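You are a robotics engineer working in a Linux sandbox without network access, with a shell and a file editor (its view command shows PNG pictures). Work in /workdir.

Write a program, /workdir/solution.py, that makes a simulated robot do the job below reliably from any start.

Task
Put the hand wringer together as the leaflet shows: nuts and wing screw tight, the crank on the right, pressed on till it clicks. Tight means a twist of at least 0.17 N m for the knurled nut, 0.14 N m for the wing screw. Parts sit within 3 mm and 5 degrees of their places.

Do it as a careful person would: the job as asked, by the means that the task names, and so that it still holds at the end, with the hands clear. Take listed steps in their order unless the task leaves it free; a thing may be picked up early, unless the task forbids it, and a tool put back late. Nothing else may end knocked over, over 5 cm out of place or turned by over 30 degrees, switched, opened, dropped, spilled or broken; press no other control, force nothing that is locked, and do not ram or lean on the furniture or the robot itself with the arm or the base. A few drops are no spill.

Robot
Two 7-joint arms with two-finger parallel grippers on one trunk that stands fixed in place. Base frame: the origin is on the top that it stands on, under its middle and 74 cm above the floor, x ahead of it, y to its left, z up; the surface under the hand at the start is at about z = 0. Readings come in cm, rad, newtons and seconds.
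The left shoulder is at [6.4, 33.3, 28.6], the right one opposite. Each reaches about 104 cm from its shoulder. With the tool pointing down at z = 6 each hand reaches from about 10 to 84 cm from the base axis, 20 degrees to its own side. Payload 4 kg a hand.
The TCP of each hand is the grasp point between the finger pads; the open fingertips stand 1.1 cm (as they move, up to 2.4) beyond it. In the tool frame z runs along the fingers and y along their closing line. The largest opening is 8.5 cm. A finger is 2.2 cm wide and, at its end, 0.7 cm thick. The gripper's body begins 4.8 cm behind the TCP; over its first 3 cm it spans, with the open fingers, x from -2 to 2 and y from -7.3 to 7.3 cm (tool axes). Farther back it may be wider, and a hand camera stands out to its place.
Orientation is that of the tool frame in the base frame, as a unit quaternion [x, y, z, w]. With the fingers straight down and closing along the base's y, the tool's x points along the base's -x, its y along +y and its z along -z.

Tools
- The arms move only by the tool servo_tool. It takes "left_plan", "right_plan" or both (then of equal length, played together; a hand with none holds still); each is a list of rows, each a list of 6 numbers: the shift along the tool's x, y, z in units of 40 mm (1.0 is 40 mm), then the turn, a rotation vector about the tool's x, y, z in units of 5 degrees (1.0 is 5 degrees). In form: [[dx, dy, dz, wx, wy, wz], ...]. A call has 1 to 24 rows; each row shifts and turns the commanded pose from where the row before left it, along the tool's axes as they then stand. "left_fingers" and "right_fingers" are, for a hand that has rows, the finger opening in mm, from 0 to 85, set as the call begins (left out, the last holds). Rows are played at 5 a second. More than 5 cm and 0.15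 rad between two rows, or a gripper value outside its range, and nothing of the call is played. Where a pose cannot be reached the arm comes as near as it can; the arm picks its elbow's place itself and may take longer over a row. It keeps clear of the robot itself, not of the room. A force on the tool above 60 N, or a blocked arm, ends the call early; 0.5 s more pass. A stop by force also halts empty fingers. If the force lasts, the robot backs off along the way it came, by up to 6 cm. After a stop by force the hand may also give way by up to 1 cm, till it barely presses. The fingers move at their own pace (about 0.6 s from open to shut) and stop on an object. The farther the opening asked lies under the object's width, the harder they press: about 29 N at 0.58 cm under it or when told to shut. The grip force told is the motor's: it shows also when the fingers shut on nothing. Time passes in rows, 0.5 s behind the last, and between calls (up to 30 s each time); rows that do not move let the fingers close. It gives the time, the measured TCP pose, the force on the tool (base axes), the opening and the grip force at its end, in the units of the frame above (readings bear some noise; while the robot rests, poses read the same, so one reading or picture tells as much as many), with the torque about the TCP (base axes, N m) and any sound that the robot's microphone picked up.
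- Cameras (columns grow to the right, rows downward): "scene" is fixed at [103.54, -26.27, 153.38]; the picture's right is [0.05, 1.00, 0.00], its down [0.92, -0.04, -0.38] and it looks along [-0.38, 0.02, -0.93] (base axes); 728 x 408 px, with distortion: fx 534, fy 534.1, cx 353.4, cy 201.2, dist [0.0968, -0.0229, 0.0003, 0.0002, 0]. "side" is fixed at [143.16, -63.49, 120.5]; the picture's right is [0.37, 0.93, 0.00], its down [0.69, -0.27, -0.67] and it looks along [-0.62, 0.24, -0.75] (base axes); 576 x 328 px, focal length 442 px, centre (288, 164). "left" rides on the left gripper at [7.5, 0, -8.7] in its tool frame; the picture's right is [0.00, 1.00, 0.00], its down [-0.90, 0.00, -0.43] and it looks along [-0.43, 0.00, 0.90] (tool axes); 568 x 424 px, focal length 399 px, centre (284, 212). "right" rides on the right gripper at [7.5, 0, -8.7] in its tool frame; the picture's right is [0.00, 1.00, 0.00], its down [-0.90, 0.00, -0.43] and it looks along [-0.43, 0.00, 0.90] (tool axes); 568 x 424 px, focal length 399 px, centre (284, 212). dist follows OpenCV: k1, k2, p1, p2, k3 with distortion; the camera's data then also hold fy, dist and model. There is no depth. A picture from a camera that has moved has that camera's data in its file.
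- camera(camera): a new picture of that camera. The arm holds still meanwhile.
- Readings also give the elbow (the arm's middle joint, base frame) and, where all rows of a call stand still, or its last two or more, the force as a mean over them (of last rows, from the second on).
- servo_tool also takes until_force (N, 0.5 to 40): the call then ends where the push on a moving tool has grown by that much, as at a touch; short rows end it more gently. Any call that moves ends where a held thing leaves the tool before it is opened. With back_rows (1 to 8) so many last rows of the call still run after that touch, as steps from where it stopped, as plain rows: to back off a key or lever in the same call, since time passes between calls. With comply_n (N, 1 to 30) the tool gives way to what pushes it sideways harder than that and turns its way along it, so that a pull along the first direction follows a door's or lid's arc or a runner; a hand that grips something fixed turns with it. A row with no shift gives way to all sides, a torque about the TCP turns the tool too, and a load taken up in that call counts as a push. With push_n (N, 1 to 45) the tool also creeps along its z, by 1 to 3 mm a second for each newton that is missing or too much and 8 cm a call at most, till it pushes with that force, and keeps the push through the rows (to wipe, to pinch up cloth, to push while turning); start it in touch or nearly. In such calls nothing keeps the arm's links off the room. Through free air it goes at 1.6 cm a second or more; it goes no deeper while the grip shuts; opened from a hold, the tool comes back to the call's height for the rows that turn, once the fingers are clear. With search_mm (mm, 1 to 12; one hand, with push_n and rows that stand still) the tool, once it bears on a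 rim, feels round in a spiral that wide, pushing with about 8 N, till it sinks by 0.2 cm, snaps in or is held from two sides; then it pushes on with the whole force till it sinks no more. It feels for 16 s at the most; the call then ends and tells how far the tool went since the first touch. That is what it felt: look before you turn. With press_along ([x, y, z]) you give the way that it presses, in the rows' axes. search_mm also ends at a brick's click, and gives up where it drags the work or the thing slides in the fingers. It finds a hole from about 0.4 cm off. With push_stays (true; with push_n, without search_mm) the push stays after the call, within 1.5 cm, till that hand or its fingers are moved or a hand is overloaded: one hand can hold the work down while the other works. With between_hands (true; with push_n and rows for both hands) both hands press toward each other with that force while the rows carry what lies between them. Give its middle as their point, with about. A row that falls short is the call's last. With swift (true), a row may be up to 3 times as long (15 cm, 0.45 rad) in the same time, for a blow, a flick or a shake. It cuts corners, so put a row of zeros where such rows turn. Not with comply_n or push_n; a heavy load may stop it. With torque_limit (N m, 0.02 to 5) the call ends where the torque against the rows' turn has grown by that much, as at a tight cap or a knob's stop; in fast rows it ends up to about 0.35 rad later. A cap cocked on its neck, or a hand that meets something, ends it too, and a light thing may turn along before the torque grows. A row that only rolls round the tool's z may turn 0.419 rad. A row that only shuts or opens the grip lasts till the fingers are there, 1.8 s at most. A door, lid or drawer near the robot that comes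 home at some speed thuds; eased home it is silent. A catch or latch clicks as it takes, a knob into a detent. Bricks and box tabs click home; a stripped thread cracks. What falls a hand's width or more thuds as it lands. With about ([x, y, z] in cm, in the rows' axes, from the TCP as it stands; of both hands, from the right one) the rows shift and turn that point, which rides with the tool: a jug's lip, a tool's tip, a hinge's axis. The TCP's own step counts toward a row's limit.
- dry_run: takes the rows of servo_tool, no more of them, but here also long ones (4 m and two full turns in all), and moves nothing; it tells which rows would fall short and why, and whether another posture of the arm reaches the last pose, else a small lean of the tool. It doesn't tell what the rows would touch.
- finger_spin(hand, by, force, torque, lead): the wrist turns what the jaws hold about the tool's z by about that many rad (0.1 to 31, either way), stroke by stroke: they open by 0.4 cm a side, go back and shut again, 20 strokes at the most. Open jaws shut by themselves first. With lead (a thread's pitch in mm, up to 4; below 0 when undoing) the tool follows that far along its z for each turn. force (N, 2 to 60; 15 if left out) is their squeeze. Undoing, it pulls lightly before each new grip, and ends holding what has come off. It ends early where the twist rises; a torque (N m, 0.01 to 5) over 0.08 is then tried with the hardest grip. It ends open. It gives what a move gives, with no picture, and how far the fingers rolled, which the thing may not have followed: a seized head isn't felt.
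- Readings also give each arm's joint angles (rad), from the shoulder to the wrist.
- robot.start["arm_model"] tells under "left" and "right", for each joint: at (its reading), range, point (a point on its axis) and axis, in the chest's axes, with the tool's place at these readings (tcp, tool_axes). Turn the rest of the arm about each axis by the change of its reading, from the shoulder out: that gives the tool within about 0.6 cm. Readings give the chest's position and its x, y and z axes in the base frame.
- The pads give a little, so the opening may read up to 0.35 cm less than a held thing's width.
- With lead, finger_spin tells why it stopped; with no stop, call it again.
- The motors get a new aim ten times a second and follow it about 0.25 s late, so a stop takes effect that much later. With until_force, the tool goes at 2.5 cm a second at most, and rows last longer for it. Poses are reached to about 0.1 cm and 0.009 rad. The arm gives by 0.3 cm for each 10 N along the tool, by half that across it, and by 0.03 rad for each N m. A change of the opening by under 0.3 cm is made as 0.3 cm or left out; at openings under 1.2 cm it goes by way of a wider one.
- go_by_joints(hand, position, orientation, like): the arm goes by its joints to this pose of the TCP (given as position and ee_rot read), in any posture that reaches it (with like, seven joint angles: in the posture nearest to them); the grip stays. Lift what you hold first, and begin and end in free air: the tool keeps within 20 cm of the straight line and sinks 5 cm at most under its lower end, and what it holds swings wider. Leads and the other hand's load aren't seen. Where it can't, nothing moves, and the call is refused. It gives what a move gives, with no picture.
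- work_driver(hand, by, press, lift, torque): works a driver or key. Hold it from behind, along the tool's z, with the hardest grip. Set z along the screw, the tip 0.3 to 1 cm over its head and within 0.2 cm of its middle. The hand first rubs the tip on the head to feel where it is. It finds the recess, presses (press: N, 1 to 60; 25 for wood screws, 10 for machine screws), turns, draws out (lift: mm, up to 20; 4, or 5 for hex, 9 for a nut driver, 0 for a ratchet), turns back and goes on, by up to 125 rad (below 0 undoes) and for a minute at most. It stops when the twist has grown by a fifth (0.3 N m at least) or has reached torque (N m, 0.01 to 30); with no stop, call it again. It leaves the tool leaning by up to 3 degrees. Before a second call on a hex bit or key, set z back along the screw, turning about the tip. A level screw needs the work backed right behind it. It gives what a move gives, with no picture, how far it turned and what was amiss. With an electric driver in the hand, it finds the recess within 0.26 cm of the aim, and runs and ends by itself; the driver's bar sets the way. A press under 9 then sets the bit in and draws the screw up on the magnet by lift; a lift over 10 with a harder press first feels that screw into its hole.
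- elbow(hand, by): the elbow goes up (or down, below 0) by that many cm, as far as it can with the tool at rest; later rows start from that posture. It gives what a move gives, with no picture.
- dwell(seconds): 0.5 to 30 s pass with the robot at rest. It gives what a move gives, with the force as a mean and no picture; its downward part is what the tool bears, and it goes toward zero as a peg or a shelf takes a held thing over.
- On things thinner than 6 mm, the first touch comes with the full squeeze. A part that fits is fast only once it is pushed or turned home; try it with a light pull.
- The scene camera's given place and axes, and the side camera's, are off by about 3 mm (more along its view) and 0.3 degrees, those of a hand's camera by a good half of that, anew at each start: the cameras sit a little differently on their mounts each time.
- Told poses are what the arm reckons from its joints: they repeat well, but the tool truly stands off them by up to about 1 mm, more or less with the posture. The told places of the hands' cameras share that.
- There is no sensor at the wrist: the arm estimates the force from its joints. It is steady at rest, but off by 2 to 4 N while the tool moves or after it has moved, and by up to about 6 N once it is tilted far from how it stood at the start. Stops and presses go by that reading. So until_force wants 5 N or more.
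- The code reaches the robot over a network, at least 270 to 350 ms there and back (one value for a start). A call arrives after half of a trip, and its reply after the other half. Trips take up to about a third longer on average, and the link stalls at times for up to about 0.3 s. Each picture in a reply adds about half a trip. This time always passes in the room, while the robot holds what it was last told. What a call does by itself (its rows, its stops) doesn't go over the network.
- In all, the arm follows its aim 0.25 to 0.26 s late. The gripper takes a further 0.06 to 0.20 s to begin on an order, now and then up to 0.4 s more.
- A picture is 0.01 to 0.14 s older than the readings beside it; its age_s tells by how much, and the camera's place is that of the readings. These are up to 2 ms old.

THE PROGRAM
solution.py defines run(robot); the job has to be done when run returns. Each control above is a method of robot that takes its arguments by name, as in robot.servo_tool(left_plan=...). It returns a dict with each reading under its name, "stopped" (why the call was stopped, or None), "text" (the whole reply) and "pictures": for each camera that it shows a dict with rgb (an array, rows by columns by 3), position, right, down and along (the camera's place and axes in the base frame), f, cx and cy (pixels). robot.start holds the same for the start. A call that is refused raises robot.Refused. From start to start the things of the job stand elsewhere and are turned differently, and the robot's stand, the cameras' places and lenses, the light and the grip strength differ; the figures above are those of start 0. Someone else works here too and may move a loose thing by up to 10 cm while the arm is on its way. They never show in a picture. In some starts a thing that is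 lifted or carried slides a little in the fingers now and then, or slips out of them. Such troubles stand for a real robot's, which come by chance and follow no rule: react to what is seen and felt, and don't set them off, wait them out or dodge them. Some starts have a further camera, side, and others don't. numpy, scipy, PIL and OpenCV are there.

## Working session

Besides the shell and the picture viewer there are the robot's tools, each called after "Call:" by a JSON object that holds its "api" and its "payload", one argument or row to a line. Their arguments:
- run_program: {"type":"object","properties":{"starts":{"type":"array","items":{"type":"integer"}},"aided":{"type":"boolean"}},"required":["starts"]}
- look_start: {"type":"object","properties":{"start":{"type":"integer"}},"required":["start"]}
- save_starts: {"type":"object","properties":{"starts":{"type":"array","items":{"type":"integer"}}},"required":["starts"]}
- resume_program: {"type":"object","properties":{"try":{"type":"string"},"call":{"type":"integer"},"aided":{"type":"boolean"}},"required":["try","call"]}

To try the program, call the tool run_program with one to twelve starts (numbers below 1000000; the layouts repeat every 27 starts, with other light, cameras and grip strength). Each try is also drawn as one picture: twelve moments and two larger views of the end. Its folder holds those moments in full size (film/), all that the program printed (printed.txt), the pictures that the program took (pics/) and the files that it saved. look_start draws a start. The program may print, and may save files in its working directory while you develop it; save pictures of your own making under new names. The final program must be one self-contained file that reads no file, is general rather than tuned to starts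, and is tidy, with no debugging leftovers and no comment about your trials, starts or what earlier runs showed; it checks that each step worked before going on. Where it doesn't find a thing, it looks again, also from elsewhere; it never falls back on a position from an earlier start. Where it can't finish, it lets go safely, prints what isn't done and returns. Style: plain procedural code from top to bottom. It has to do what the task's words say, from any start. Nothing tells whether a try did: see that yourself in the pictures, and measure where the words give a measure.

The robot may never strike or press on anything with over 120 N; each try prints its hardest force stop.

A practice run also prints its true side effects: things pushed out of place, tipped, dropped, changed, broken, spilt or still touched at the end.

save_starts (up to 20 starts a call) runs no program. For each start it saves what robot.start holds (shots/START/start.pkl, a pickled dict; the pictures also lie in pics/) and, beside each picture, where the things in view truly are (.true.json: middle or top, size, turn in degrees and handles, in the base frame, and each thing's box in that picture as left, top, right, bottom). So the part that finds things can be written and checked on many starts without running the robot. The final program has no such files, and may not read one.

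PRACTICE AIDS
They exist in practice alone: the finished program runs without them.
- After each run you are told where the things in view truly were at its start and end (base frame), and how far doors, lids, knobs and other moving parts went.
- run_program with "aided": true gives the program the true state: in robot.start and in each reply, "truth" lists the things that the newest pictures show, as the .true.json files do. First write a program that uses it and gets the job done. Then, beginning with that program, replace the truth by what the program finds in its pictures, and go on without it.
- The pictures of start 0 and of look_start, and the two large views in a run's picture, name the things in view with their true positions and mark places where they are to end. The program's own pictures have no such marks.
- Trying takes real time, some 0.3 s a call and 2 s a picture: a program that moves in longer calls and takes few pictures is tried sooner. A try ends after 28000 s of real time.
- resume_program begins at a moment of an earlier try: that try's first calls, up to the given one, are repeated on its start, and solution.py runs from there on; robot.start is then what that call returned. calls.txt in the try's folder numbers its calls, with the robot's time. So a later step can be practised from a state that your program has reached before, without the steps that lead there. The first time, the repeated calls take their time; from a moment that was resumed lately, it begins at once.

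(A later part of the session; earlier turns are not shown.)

View /workdir/v/a.png

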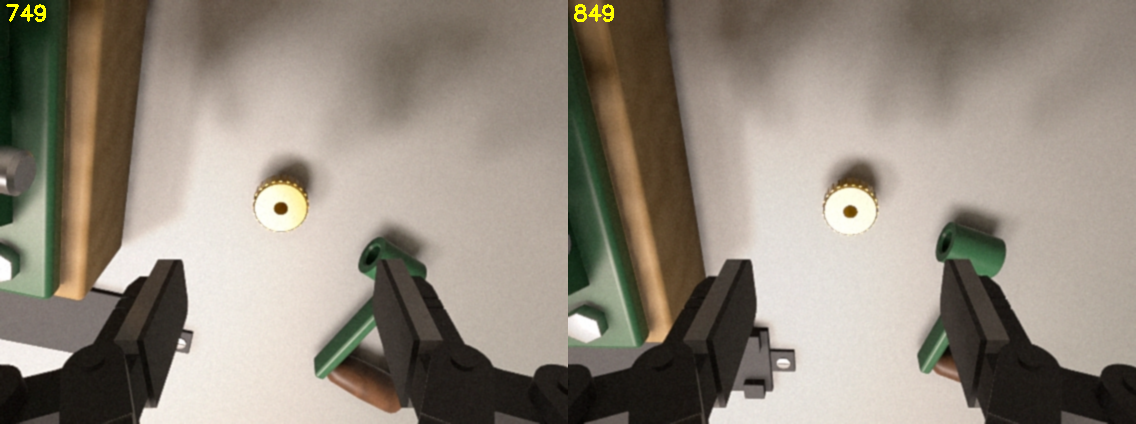

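```bash
cd /workdir; cat dev/cfg.json; wc -l src/*; cat src/c_seeing.py
```

```text
{}
   204 src/a_geometry.py
   190 src/b_parts.py
   315 src/c_seeing.py
   336 src/d_moving.py
   260 src/e_knowing.py
   125 src/f_planning.py
   217 src/g_handling.py
   285 src/h_fitting.py
    66 src/z_run.py
  1998 total
# ---------------------------------------------------------------- finding shapes in pictures

# hue from and to (degrees), least and most saturation, least and most brightness (the table's is 1)
COLOURS = {'green': (95, 175, .14, 1, .1, 2), 'red': (345, 374, .33, 1, .15, 2), 'blue': (195, 240, .2, 1, .1, 2),
           'orange': (14, 36, .3, 1, .3, 2), 'brass': (30, 62, .38, 1, .15, 2), 'wood': (22, 56, .17, .75, .4, 2),
           'black': (0, 360, 0, .25, 0, .56), 'pale': (0, 360, 0, .22, .45, 9)}
FINGER_COLOUR = (57, 51, 43)


def balanced(image, tint):
    """A picture's colours with the table as white. A channel that is burnt out counts as at least as bright as the others."""
    burnt, image = image > 247, image / tint
    level = np.where(burnt.all(2), image.max(2), (image * ~burnt).sum(2) / np.maximum((~burnt).sum(2), 1))
    image = np.maximum(image, burnt * level[..., None])
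    pixels = image[::3, ::3].reshape(-1, 3)
    grey = pixels[(np.ptp(pixels, axis=1) < .25 * pixels.max(1)) & (pixels.max(1) > 70)]
    return np.float32(image / (np.median(grey, 0) if len(grey) > 200 else 180))


def view_of(shot, bodies, tint=1.):
    """A picture without its distortion, its camera, and the bodies of the robot that stand in it."""
    rgb, focal, centre = shot['rgb'], shot['f'], np.array([shot['cx'], shot['cy']]) - .5
    if 'dist' in shot:
        lens = np.array([[focal, 0, centre[0]], [0, shot.get('fy', focal), centre[1]], [0, 0, 1]])
        grid = cv2.initUndistortRectifyMap(lens, np.array(shot['dist']), None, np.c_[lens[:, 0], (0, focal, 0), lens[:, 2]],
                                           rgb.shape[1::-1], cv2.CV_32FC1)
        rgb = cv2.remap(rgb, *grid, cv2.INTER_CUBIC, borderMode=cv2.BORDER_REPLICATE)
    image = cv2.GaussianBlur(rgb.astype(np.float32), (0, 0), .7)
    change = np.hypot(*[np.linalg.norm(np.gradient(image, axis=axis), axis=2) for axis in (0, 1)])
    axes = Rotation.from_matrix(np.array([shot['right'], shot['down'], shot['along']]).T).as_matrix()
    hsv = cv2.cvtColor(balanced(image, tint), cv2.COLOR_RGB2HSV)
    grain = max(2., 2 * np.median(change[image.min(2) < 245]))
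    corners = cv2.cornerMinEigenVal(hsv[..., 2], 3) > .0003
    window = (int(8 * focal / max(shot['position'][2], 20)),) * 2
    printed = cv2.blur(np.float32(corners & (hsv[..., 1] < .3) & (hsv[..., 2] > .6)), window) > .17
    return Record(image=image, hsv=hsv, grain=grain, printed=printed, focal=focal, centre=centre,
                  size=np.array(rgb.shape[1::-1]), T=pose(shot['position'], axes), bodies=bodies)


def project(view, points):
    seen = apply(inv(view.T), points)
    return seen[:, :2] / np.maximum(seen[:, 2:], .1) * view.focal + view.centre


def on_level(view, pixels, z):
    rays = np.c_[(pixels - view.centre) / view.focal, np.ones(len(pixels))] @ view.T[:3, :3].T
    return view.T[:3, 3] + rays * (z - view.T[2, 3]) / np.minimum(rays[:, 2:], -.05)


def in_sight(view, points, others=()):
    pixels = project(view, points)
    seen = ((pixels > 4) & (pixels < view.size - 5)).all(1)
    seen[seen] = ~hidden(points[seen], view.T[:3, 3], view.bodies + list(others))
    return seen


def coloured(view, colour, pixels):
    columns, rows = np.round(pixels).astype(int).T
    if colour == 'print':
        return view.printed[rows, columns]
    first, last, *limits = COLOURS[colour]
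    hue, saturation, value = view.hsv[rows, columns].T
    last = last + 12 * (view.image[rows, columns, 0] > 247)
    return (((hue - first) % 360 <= last - first) & (saturation >= limits[0]) & (saturation <= limits[1])
            & (value >= limits[2]) & (value <= limits[3]))


def facing(form, eye):
    """The edge points that make an outline or a sharp edge toward the eye."""
    one, other = ((eye - form.points) * form.ones).sum(1), ((eye - form.points) * form.others).sum(1)
    return np.flatnonzero((one * other < 0) | (form.sharp & (one > 0) & (other > 0)))


def outline(view, form, T, others):
    some = facing(form, apply(inv(T), view.T[:3, 3]))
    return some[in_sight(view, apply(T, form.points[some]), [(form, T)] + list(others))]


def nearest_edges(view, form, T, some, reach):
    """For each edge point: the way across its edge in the picture, how far off an edge shows, and how clearly."""
    pixels = project(view, apply(T, form.points[some]))
    along = unit(project(view, apply(T, form.points[some] + .01 * form.tangents[some])) - pixels)
    across = np.c_[along[:, 1], -along[:, 0]]
    steps = np.arange(-np.ceil(reach) - 1, np.ceil(reach) + 1.1, .5)
    lines = [cv2.remap(view.image, np.float32((pixels + side * along)[:, None] + steps[:, None] * across[:, None]),
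                       None, cv2.INTER_LINEAR, borderMode=cv2.BORDER_REPLICATE) for side in (-1.5, 0, 1.5)]
    change = np.linalg.norm(sum(lines)[:, 2:] - sum(lines)[:, :-2], axis=2) / 3
    askew = np.linalg.norm(lines[2] - lines[0], axis=2)[:, 2:-2] / 3
    before, peak, after, steps = change[:, :-2], change[:, 1:-1], change[:, 2:], steps[2:-2]
    clear = np.where((peak > before) & (peak >= after) & (peak > view.grain) & (askew < .6 * peak), peak, 0)
    best = np.arange(len(some)), (clear / (clear + 12) * np.exp(-.5 * (steps / reach) ** 2)).argmax(1)
    offsets = steps[best[1]] + .25 * (before - after)[best] / np.minimum((before + after - 2 * peak)[best], -1e-6)
    return across, np.where(clear[best] > 0, offsets, 0), clear[best] / (clear[best] + 8)


def pixels_per_cm(view, form, T):
    return view.focal / np.linalg.norm(apply(T, form.middle) - view.T[:3, 3])


def fit(form, T, views, slack, others=(), reach=.5, pivot=None):
    """Moves a shape onto its edges in the views. slack: how far it may be off along and about the pivot's axes."""
    pivot = T if pivot is None else pivot
    stiffness, step = np.diag(1 / np.maximum(slack, 1e-3) ** 2), np.zeros(6)

    def placed(change):
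        return pivot @ twist(change) @ inv(pivot) @ T

    for stage, share in enumerate((1, .7, .45, .25, .12, 0)):
        if stage % 3 == 0:
            outlines = [(view, outline(view, form, placed(step), others)) for view in views]
        rows = []
        for view, some in outlines:
            if len(some) > 3:
                span = max(1.5, share * reach * pixels_per_cm(view, form, T))
                across, offsets, weights = nearest_edges(view, form, placed(step), some, span)
                at = np.array([(project(view, apply(placed(step + nudge), form.points[some])) * across).sum(1)
                               for nudge in np.r_[np.zeros((1, 6)), np.eye(6) * .01]])
                rows.append(np.c_[(at[1:] - at[0]).T / .01, offsets, weights * min(1, 9 / np.sqrt(len(some))),
                                  np.full(len(some), span)])
        if not rows:
            break
        slopes, (offsets, weights, spans) = np.concatenate(rows)[:, :6], np.concatenate(rows)[:, 6:].T
        change = np.zeros(6)
        for width in (1, .5, .3):
            trusted = slopes.T * (weights ** 2 / (1 + ((offsets - slopes @ change) / (width * spans)) ** 2))
            change = np.linalg.solve(trusted @ slopes + stiffness, trusted @ offsets - stiffness @ step)
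        step = step + change
    return placed(step)


def support(form, T, views, others=(), colour=None, across=(0, 0, 0)):
    """How well the views bear a shape out, from 0 to 1, and how much of its outline they have in sight.

    With across, edges that run that way do not count."""
    found, tinted, in_view = [], [], 0.
    for view in views:
        some = outline(view, form, T, others)
        if len(some) > 3:
            span = 1 + .03 * pixels_per_cm(view, form, T)
            _, offsets, weights = nearest_edges(view, form, T, some, span)
            found += list(((weights > 0) & (np.abs(offsets) < span))[np.abs(form.tangents[some] @ (across @ T[:3, :3])) < .7])
            in_view = max(in_view, len(some) / len(facing(form, apply(inv(T), view.T[:3, 3]))))
            if colour:
                points = apply(T, form.inner)
                tinted += list(coloured(view, colour, project(view, points[in_sight(view, points, others)])))
    if not found:
        return 0., 0.
    return np.mean(found) * (min(1., np.mean(tinted) / .75) if len(tinted) > 5 else 1.), in_view


def edge_pixels(view):
    """The edges of a picture: pixels, and the way they run."""
    slopes = [np.int16(cv2.Sobel(view.image, cv2.CV_32F, *order)) for order in ((1, 0), (0, 1))]
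    rows, columns = np.nonzero(cv2.Canny(*slopes, 5 * view.grain, 8 * view.grain, L2gradient=True))
    dx, dy = (slope[rows, columns].astype(float) for slope in slopes)
    channel = np.arange(len(rows)), (dx ** 2 + dy ** 2).argmax(1)
    return np.c_[columns, rows].astype(float), unit(np.c_[-dy[channel], dx[channel]])


def candidates(sort, rest, views, centre, span, others):
    """Poses of a shape that rests so, within span of the centre: the likeliest by its level edges and its colour first."""
    form = sort.form
    cell = float(np.clip(form.radius / 20, .16, .35))
    some = facing(form, apply(inv(rest), (0, 0, 1000)))
    some = some[~hidden(form.points[some], apply(inv(rest), (0, 0, 1000)), [(form, np.eye(4))])]
    tangents = form.tangents[some] @ rest[:3, :3].T
    level = np.random.default_rng(0).permutation(np.flatnonzero(np.abs(tangents[:, 2]) < .3))[:90]
    edges, ways = apply(rest, form.points[some][level]), bearing_of(tangents[level].T)
    inner = apply(rest, form.inner[:0 if sort.colour == 'pale' else 24])
    points, layer = np.r_[edges, inner], max(1.5, form.radius / 6)
    heights = np.r_[np.round(edges[:, 2] * 2) / 2, np.round(inner[:, 2] / layer) * layer]
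    border = int(np.linalg.norm(points[:, :2], axis=1).max() / cell) + 2
    inside = 2 * int(span / cell) + 1
    size, corner = inside + 2 * border, np.array(centre[:2]) - (inside // 2 + border) * cell
    grid = corner + cell * np.indices((size, size)).reshape(2, -1).T
    coarse = corner + 4 * cell * (np.indices((size // 4 + 1,) * 2).reshape(2, -1).T + .5)
    maps = {}
    for z in set(heights):
        hits, looks = np.zeros((13, size, size), np.uint8), np.zeros((size, size), np.uint8)
        for view in views:
            seen = in_sight(view, np.c_[coarse, np.full(len(coarse), z)], others).reshape(size // 4 + 1, -1)
            seen = seen.repeat(4, 0).repeat(4, 1)[:size, :size]
            looks += seen
            if z in heights[:len(edges)]:
                if not hasattr(view, 'edges'):
                    view.edges = edge_pixels(view)
                spots = on_level(view, view.edges[0], z)
                runs = bearing_of((on_level(view, view.edges[0] + view.edges[1], z) - spots).T) / 15
                i, j = np.round((spots[:, :2] - corner) / cell).astype(int).T
                keep = (i >= 0) & (j >= 0) & (i < size) & (j < size)
                marks = np.zeros((12, size, size), np.uint8)
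                for side in (-.5, .5):
                    marks[np.round(runs[keep] + side).astype(int) % 12, i[keep], j[keep]] = 1
                hits[:12] += np.array([cv2.dilate(mark, np.ones((3, 3))) for mark in marks]) * seen
            if z in heights[len(edges):]:
                pixels = project(view, np.c_[grid[seen.ravel()], np.full(seen.sum(), z)])
                hits[12][seen] += coloured(view, sort.colour, np.clip(pixels, 0, view.size - 1))
        maps[z] = np.uint8((hits + np.float32(.1)) / (looks + np.float32(.3)) * 40)
    turns = sort.turns if rest[2, 2] > .99 else 1
    yaws = np.arange(0, 360 / turns, np.degrees(1.5 / (border - 2))) if turns else [0.]
    best, best_yaw = np.zeros((inside, inside), np.uint16), np.zeros((inside, inside))
    for yaw in yaws:
        score = np.zeros((inside, inside), np.uint16)
        cues = np.r_[np.round((ways + yaw) / 15).astype(int) % 12, np.full(len(inner), 12)]
        cells = np.round(apply(turn(z=yaw), points)[:, :2] / cell).astype(int) + border
        for (i, j), z, cue in zip(cells, heights, cues):
            score += maps[z][cue, i:i + inside, j:j + inside] * np.uint8(3 if cue == 12 else 1)
        best_yaw[score > best] = yaw
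        best = np.maximum(best, score)
    while best.any():
        i, j = np.unravel_index(best.argmax(), best.shape)
        yield shift(*(corner + cell * (np.array([i, j]) + border))) @ turn(z=best_yaw[i, j]) @ rest
        clear = int(min(1.5, form.radius) / cell)
        best[max(0, i - clear):i + clear + 1, max(0, j - clear):j + clear + 1] = 0


ON_TABLE = (1, 1, .02, .1, .1, 15)


def judged(sort, T, views, others):
    """A find's support, how much of it is in sight, and its pose. Long edges are common, so its ends have to show too."""
    score, in_view = support(sort.form, T, views, others, sort.colour)
    if sort.long and in_view > .6:
        ends, ends_in_view = support(sort.form, T, views, others, across=T[:3, 0])
        score = min(score, ends + .3 if ends_in_view else .45)
    return score, in_view, T


def settled(sort, T, views, others, reach=.5, slack=ON_TABLE):
    """A resting shape, fitted to the views and judged."""
    return judged(sort, fit(sort.form, T, views, slack, others, reach, pose(apply(T, sort.form.middle))), views, others)


def all_pixels(view, stride=1):
    return np.indices(view.size[::-1])[::-1, ::stride, ::stride].transpose(1, 2, 0)


def patches(view, colour, known, others):
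    """Where the view shows patches of a colour, apart from the known bodies: on the table or on the others."""
    grid, eye = all_pixels(view, 2), view.T[:3, 3]
    mask = np.uint8(coloured(view, colour, grid.reshape(-1, 2))).reshape(grid.shape[:2])
    cell = 2 * eye[2] / view.focal
    kernel = np.ones((int(.5 / cell) + 1,) * 2, np.uint8)
    mask = cv2.morphologyEx(mask, cv2.MORPH_CLOSE, kernel)
    mask[mask > 0] = ~hidden(on_level(view, grid[mask > 0], 0), eye, view.bodies + known)
    _, _, sizes, centres = cv2.connectedComponentsWithStats(cv2.morphologyEx(mask, cv2.MORPH_OPEN, kernel))
    spots = []
    for area, centre in zip(sizes[1:, 4] * cell ** 2, centres[1:]):
        if .7 < area < 90:
            ray = np.linspace(eye, on_level(view, 2 * centre[None], 0)[0], 200)[1:]
            spots.append(ray[~hidden(ray, eye, others)][-1] + 1.2 * unit(ray[0] - ray[1]))
    return spots


def cue_maps(view, colour, point, others):
    """How far each pixel is from an edge, for eight ways that it may run, and from the colour; and whether
    something hides what lies there as deep in the picture as the point."""
    (pixels, runs), (breadth, height), coarse = edge_pixels(view), view.size, all_pixels(view, 4)
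    marks, (columns, rows) = np.ones((9, height, breadth), np.uint8), np.int32(pixels.T)
    for side in (-.5, .5):
        marks[np.round(bearing_of(runs.T) / 22.5 + side).astype(int) % 8, rows, columns] = 0
    marks[8] = ~coloured(view, colour, all_pixels(view).reshape(-1, 2)).reshape(height, breadth)
    rays = np.insert((coarse.reshape(-1, 2) - view.centre) / view.focal, 2, 1, axis=1)
    covered = hidden(apply(view.T, rays * apply(inv(view.T), point)[2]), view.T[:3, 3], view.bodies + others)
    covered = covered.reshape(coarse.shape[:2]).repeat(4, 0).repeat(4, 1)[:height, :breadth]
    covered[[0, -1]], covered[:, [0, -1]] = True, True
    return np.array([cv2.distanceTransform(mark, cv2.DIST_L2, 3) for mark in marks]), covered


def likeness(form, some, axes, middles, view, maps, blur):
    """For many poses of a shape at once: how near these points of its edges come to edges and to its colour."""
    offsets, eyes = form.points[some] - form.middle, ((view.T[:3, 3] - middles)[:, None] @ axes)[:, 0]
    one, other = (eyes @ faces[some].T - dot(offsets, faces[some]).T for faces in (form.ones, form.others))
    shown = (one * other < 0) | (form.sharp[some] & (one > 0) & (other > 0))
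    to_camera = axes.transpose(0, 2, 1) @ view.T[:3, :3]
    seen, runs = (offsets - eyes[:, None]) @ to_camera, form.tangents[some] @ to_camera
    flat = seen[..., :2] / seen[..., 2:]
    columns, rows = np.clip(flat * view.focal + view.centre + .5, 0, view.size - 1).astype(int).transpose(2, 0, 1)
    way = np.round(bearing_of((runs[..., :2] - flat * runs[..., 2:]).T).T / 22.5).astype(int) % 8
    edge, tint = (1 / (1 + (maps[0][cue, rows, columns] * seen[..., 2] / view.focal / blur) ** 2) for cue in (way, 8))
    edge, tint = np.where(maps[1][rows, columns], .4, (edge, tint))
    return ((edge * shown).sum(1) / (shown.sum(1) + 1) + .3) * tint.mean(1)


def tumbled(sort, T, views, others, spread=.6):
    """A part near T that may lie askew, a small one any way up: fitted to the views by breeding poses, and judged."""
    form, chance, middle = sort.form, np.random.default_rng(0), apply(T, sort.form.middle)
    maps = [cue_maps(view, sort.colour, middle, others) for view in views]
    ends_first = np.argsort(chance.uniform(size=len(form.points)) * (.4 + sort.long * np.abs(form.tangents[:, 0])))
    some, count = ends_first[:max(120, len(form.points) // 6)], 1500
    levers = np.sqrt(form.radius ** 2 - (form.high - form.middle) ** 2) + .3
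    angles = min(spread, 1.5) * 3 / levers if sort.long else 9
    axes = T[:3, :3] @ Rotation.from_rotvec(chance.normal(size=(count, 3)) * angles).as_matrix()
    middles, best = middle + chance.normal(size=(count, 3)) * spread, []
    for blur in np.geomspace(.6 + spread / 3, .08, 16):
        family, count = 1 + 1600 // count, int(count * .72)
        strides = chance.normal(size=(len(axes), family, 6)) * chance.uniform(0, blur, (len(axes), family, 1))
        strides[:, 0] = 0
        middles = (middles[:, None] + strides[..., :3]).reshape(-1, 3)
        axes = axes.repeat(family, 0) @ Rotation.from_rotvec(strides[..., 3:].reshape(-1, 3) * 1.5 / levers).as_matrix()
        scores = sum(likeness(form, some, axes, middles, view, cues, blur) for view, cues in zip(views, maps))
        scores -= np.maximum(-(axes[:, 2] @ (form.points[some] - form.middle).T).min(1) - middles[:, 2], 0)
        scores -= sort.long * (axes[:, 2, 2] < -.3)
        heirs = scores.reshape(-1, family).argmax(1) + np.arange(0, len(scores), family)
        heirs = heirs[np.argsort(-scores[heirs])[:count]]
        axes, middles = axes[heirs], middles[heirs]
    starts = [pose(middle, rotation) for rotation, middle in zip(axes, middles)]
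    for _ in range(3 if sort.long and spread < 1 else 1):
        best += [judged(sort, fit(form, T @ pose(-form.middle), views, (.25, .25, .25, 6, 4, 4), others, .2 + sort.long / 8, T),
                        views, others) for T in starts]
        best = [max(best, key=lambda one: one[0] - sort.long * min(.1, np.arccos(np.clip(one[2][2, 2], -1, 1)) / 6))]
        starts = [shift(z=z) @ best[0][2] @ pose(form.middle) @ turn(x=roll) for roll in range(-24, 25, 12) for z in (-.5, 0, .5)]
    return best[0]
```

```bash
cd /workdir; cat src/e_knowing.py
```

```text
# ---------------------------------------------------------------- finding the things

def add_thing(name, T=None):
    W.things.append(Record(name=name, sort=KINDS[name], T=T, fixed=not KINDS[name].holds, grip=None, astray=False,
                           askew=False, origins=[]))
    return W.things[-1]


def calibrate(hand, shot):
    """Finds how the camera sits on its mount, and any strong colour cast, from the open fingers in its picture."""
    cast = np.log(shot['rgb'][-40:-10, np.r_[15:60, -60:-15]].mean((0, 1)) / FINGER_COLOUR)
    W.tint[hand] = np.exp(cast - np.clip(cast, cast.mean() - .08, cast.mean() + .08))
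    view, y = view_of(shot, []), width(hand) / 2
    pads = shape(mirrored([finger(y, y + .155, 1.09, 1.09), finger(y + .155, y + .665, 1.09)], 'y'), spacing=.12)
    x, inner = pads.points[:, 0], np.abs(pads.points[:, 1]) < y + .01
    pads = only(pads, np.where(inner, (pads.points[:, 2] > -2.4) & (x < .8), x > .95))
    view.T = CAMERA
    T = np.eye(4)
    for reach in (.45, .25):
        T = fit(pads, T, [view], (.17, .17, .25, .1, .1, .1), reach=reach, pivot=CAMERA)
    W.mount[hand] = inv(T) @ CAMERA
    W.lens = dict(focal=view.focal, centre=view.centre, size=view.size)


def begin(robot):
    W.robot, W.reply, W.model = robot, robot.start, robot.start['arm_model']
    W.things, W.missed, W.frame = [], [], None
    for hand in HANDS:
        W.shoulder[hand] = np.array([*W.model[hand]['point'][0][:2], 0]) + W.reply['chest position']
        W.held[hand], W.offset[hand] = None, np.eye(4)
        calibrate(hand, robot.start['pictures'][hand])


def patch(x, y, half_x, half_y):
    """Points on the table round a place given in the wringer's axes."""
    return apply(W.frame.T, box(np.linspace(x - half_x, x + half_x, 7), np.linspace(y - half_y, y + half_y, 5), (1.,)))


def middle_of(thing):
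    return apply(thing.T, thing.sort.form.middle)


def twins(sort, T):
    return [T, T @ sort.twin] if sort.mark else [T]


def marked(sort, T, views, others):
    """How much the views speak for a pose rather than its twin, from -0.5 to 0.5."""
    score, in_view = support(sort.mark, T, views, others) if sort.mark else (0, 0)
    return score - .45 if in_view > .3 else 0.


def over_table(point):
    x, y, _ = apply(inv(W.frame.T), point) if W.frame else (0, 0, 0)
    return abs(x) < 76 and -29 < y < 47


def search(thing, views, centre, span, rests=None, reach=.5, count=5):
    """The best place for a thing within span of the centre: its support and its pose."""
    sort, others, found = thing.sort, bodies(thing), [(0., 0., None)]
    for rest in rests or sort.ready:
        poses = (T for T in candidates(sort, rest, views, centre, span, others) if over_table(T[:3, 3]))
        for guess in itertools.islice(poses, count):
            for score, in_view, T in (settled(sort, T, views, others, reach) for T in twins(sort, guess)):
                if in_view > .6 and overlap((sort.form, T), others) < .12:
                    found.append((score * (1 + marked(sort, T, views, others)), score, T))
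    return max(found, key=lambda one: one[0])[1:]


def find_frame(views):
    """Finds the wringer's frame and the leaflet, which stands behind it."""
    frame, leaflet = add_thing('frame'), add_thing('leaflet')
    score, frame.T = search(frame, views[-1:], (45, -15), 70, reach=1.2)
    if score < .3:
        score, frame.T = search(frame, views, (45, -15), 70, reach=1.2, count=10)
    if score < .2:
        raise Stuck('the frame is not to be seen')
    W.frame = frame
    find_leaflet(leaflet, views, W.frame.T[:2, 3], 55)
    if apply(inv(W.frame.T), middle_of(leaflet))[1] < 0:
        W.frame.T = W.frame.T @ turn(z=180)


def find_leaflet(leaflet, views, centre, span):
    others = bodies(leaflet)
    found = [settled(leaflet.sort, T, views, others, 2.5)
             for T in itertools.islice(candidates(leaflet.sort, leaflet.sort.ready[0], views, centre, span, others), 10)]
    found = [one for one in found if apply(inv(one[2]), W.frame.T[:3, 3])[1] < 0 and one[1] > .4]
    if not found:
        raise Stuck('the leaflet is not to be seen')
    leaflet.T = max(found, key=lambda one: one[0])[2]
    log('leaflet', max(found, key=lambda one: one[0])[:2], _loc(leaflet.T))


def nearer_hand(point):
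    return min(HANDS, key=lambda hand: abs(np.linalg.norm((point - W.shoulder[hand])[:2]) - 45))


def look_round(places, distance, **options):
    """Pictures of the table at places in the wringer's axes, each by the hand that is better placed for it."""
    views, leaflet = [], W.things[1]
    for hand in HANDS:
        for place in places:
            points = patch(*place)
            x, y, _ = apply(inv(leaflet.T), points).T
            points = points[(y < -1) | (np.abs(x) > 23)]
            if len(points) > 3 and hand == nearer_hand(points.mean(0)):
                park(other_hand(hand))
                if look(hand, points, distance, [] if any(place[:2]) else [W.frame], **options):
                    views.append(picture(hand))
    return views


SURVEY = [(x, y, 16, 10) for x, y in ((0, 0), (0, 15), (-30, 6), (-30, -17), (0, -19), (30, -19), (32, 0), (32, 15))] \
    + [(18, 12, 8, 6)]
ROUND_FRAME = [(x, y, 8, 4) for x in (-10, 10) for y in (-9, 9)] + [(x, 0, 4, 8) for x in (-19, 19)]


def possible(thing, T):
    """Whether a thing could lie so: over the table, borne by something, and not inside anything."""
    body, others = (thing.sort.form, T), bodies(thing)
    lowest = apply(T, thing.sort.form.corners)[:, 2].min()
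    return lowest > -.5 and min(lowest, gap(body, others)) < .6 and overlap(body, others) < .15


def guesses(thing, views, centre, span):
    """Poses in which the views may show a thing within span of the centre, the likelier first."""
    sort, others = thing.sort, bodies(thing)
    found, spots = [search(thing, views, centre, span, [*sort.ready, *sort.rests], count=3 + span // 12)], []
    known = [body_of(one) for one in W.things if one.T is not None and not one.astray
             and one.sort.colour in (sort.colour, 'print', 'wood' if sort.colour in ('orange', 'brass') else None)]
    for view in () if sort.long else views:
        for spot in patches(view, sort.colour, known, others):
            x, y, z = apply(inv(W.frame.T), spot)
            on_base = abs(x) < 17.2 and abs(y) < 9.2 and z < 5.6
            if over_table(spot) and not on_base and all(np.linalg.norm(spot - one) > 2 for one in spots):
                spots.append(spot)
    starts = [pose(spot - sort.form.middle) for spot in sorted(spots, key=lambda spot: np.linalg.norm(spot - centre))]
    if sort.long and thing.T is not None:
        starts = [shift(z=z - centre[2]) @ thing.T for z in np.arange(2, centre[2] + 3, 5)]
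    for T in starts[:5 + span // 8]:
        points = apply(T, sort.form.inner[:20])
        near = sorted((view for view in views if in_sight(view, points, others).mean() > .2),
                      key=lambda view: np.linalg.norm(view.T[:3, 3] - points[0]))
        if near:
            score, in_view, T = tumbled(sort, T, near[:3], others, 3 if sort.long else .6)
            found.append((score * min(1, in_view + .4) * (.9 if possible(thing, T) else .7), T))
    if thing.T is not None:
        found.append(settled(sort, thing.T, views, others, slack=(.5, .5, .5, 3, 3, 3))[::2])
    log('  guesses', thing.name, span, [(round(float(score), 2), apply(inv(W.frame.T) @ T, sort.form.middle).round(1).tolist()) for score, T in found if T is not None])
    return [T for score, T in sorted(found, key=lambda one: -one[0])
            if score > .3 and overlap((sort.form, T), others) < .5]


def inspect(thing, guess):
    """Looks closely, from three sides, whether a thing is near that pose, and how it lies."""
    sort, others, points, views = thing.sort, bodies(thing), apply(guess, thing.sort.form.inner), []
    hand = nearer_hand(points.mean(0))
    for hand in (hand, other_hand(hand)):
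        while len(views) < 3:
            park(other_hand(hand))
            if not look(hand, points, 18 + 1.5 * sort.form.radius, [thing], (0, 20, 40, 55), [view.T[:3, 3] for view in views]):
                break
            views.append(picture(hand))
        if len(views) > 1:
            break
    if not views:
        return False
    askew, in_view, T = tumbled(sort, guess, views, others)
    level, rest = search(thing, views, apply(T, sort.form.middle), 2.5, [*sort.ready, *sort.rests], .3, 3)
    log('  inspect', thing.name, len(views), 'askew', askew, in_view, _loc(T), 'level', level, rest is not None and _loc(rest))
    if level > max(.45, askew - .1):
        thing.T, thing.astray, thing.askew = rest, False, False
    elif askew > (.65 if sort.long else .45) and in_view > .25 and possible(thing, T):
        T = max(twins(sort, T), key=lambda T: marked(sort, T, views, others))
        thing.astray, thing.askew = False, not sort.long or T[2, 2] < .985 or gap((sort.form, T), others) < .4
        thing.T = T if thing.askew else shift(*T[:2, 3]) @ turn(z=bearing_of(T[:, 0])) @ sort.rests[0]
    else:
        return False
    _truth([thing.name])
    return True


def try_out(thing, poses, tried):
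    """Inspects the poses whose places have not been tried yet. True if the thing is at one of them."""
    for T in poses:
        spot = apply(T, thing.sort.form.middle)
        if all(np.linalg.norm(spot - one) > 1.5 for one in tried):
            tried.append(spot)
            if inspect(thing, T):
                return True
    return False


def find_again(thing, views):
    """Looks for a thing that is not where it was: from above, then further round, then about the frame."""
    last, centre, thing.astray = thing.T, middle_of(thing), True
    x, y, _ = apply(inv(W.frame.T), centre)
    tried = []
    for places, span, leans in (([(x, y, 12, 12)], 15, (0, 20)),
                                ([(x + dx, y + dy, 12, 9) for dx in (-12, 12) for dy in (-9, 9)], 28, (0, 20, 40)),
                                (SURVEY, 80, (0, 20, 40)), (ROUND_FRAME, 30, (40, 55))):
        views = views + look_round(places, max(36, centre[2] + 22), leans=leans)
        tried = tried if span != 30 else []
        if try_out(thing, guesses(thing, views, centre, span)[:3] + [last] * (span > 15), tried):
            return
    raise Stuck(f'the {thing.name} is nowhere to be seen')


def take_stock(views):
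    """Places the parts that the views show plainly, and then inspects the likely places of the others."""
    for closely in (False, True):
        for thing in [thing for thing in W.things if thing.T is None]:
            if closely:
                try_out(thing, guesses(thing, views, W.frame.T[:3, 3], 58)[:3], [])
            else:
                score, T = search(thing, views, W.frame.T[:2, 3], 58)
                log('found', thing.name, round(score, 2), _loc(T) if T is not None else None)
                thing.T = T if score > .55 else None
            if thing.T is not None and thing.T[2, 3] > 2 and thing.name in STANDS:
                add_thing(STANDS[thing.name], shift(z=-thing.T[2, 3]) @ thing.T)


def survey():
    """Finds the frame and all the parts."""
    views = [view_of(shot, robot_bodies(), W.tint.get(camera, 1.)) for camera, shot in W.robot.start['pictures'].items()]
    for hand in ('left', 'right'):
        unfold(hand)
    views.append(picture('scene'))
    find_frame(views)
    close = look_round(SURVEY, 40)
    for reach in (1.2, .4):
        W.frame.T = settled(W.frame.sort, W.frame.T, [view for view in close if view.camera == 'right'], [], reach)[2]
    log('frame', _dv.fmt(W.frame.T))
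    find_leaflet(W.things[1], views + close, W.things[1].T[:2, 3], 25)
    for name, sort in KINDS.items():
        for _ in range((name in PAIRS) + 1 if sort.holds else 0):
            add_thing(name)
    take_stock(close)
    if any(thing.T is None for thing in W.things):
        take_stock(close + look_round([(x + 5, y - 4, 12, 8) for x, y, _, _ in SURVEY], 32, leans=(20, 40)))
    missing = [thing.name for thing in W.things if thing.T is None]
    if missing:
        raise Stuck('not found: ' + ', '.join(missing))


def check_round(thing, view):
    """Refits a thing and its neighbours to a close view. False if any of them had gone from its place."""
    gone = []
    for one in loose():
        if one is thing or gap(body_of(thing), [body_of(one)], 7) < 7:
            score, in_view, T = settled(one.sort, one.T, [view], bodies(one), slack=(.3, .3, .02, .1, .1, 3))
            log('  check', one.name, round(score, 2), round(in_view, 2), steps_of(inv(one.T) @ T).round(2))
            if score > .4 and (one is thing or in_view > .8):
                one.T = T
            elif score < (.4 if one is thing else .2) and in_view > (.2 if one is thing else .6):
                gone.append(one)
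    for one in gone:
        find_again(one, [view])
    return not gone
```

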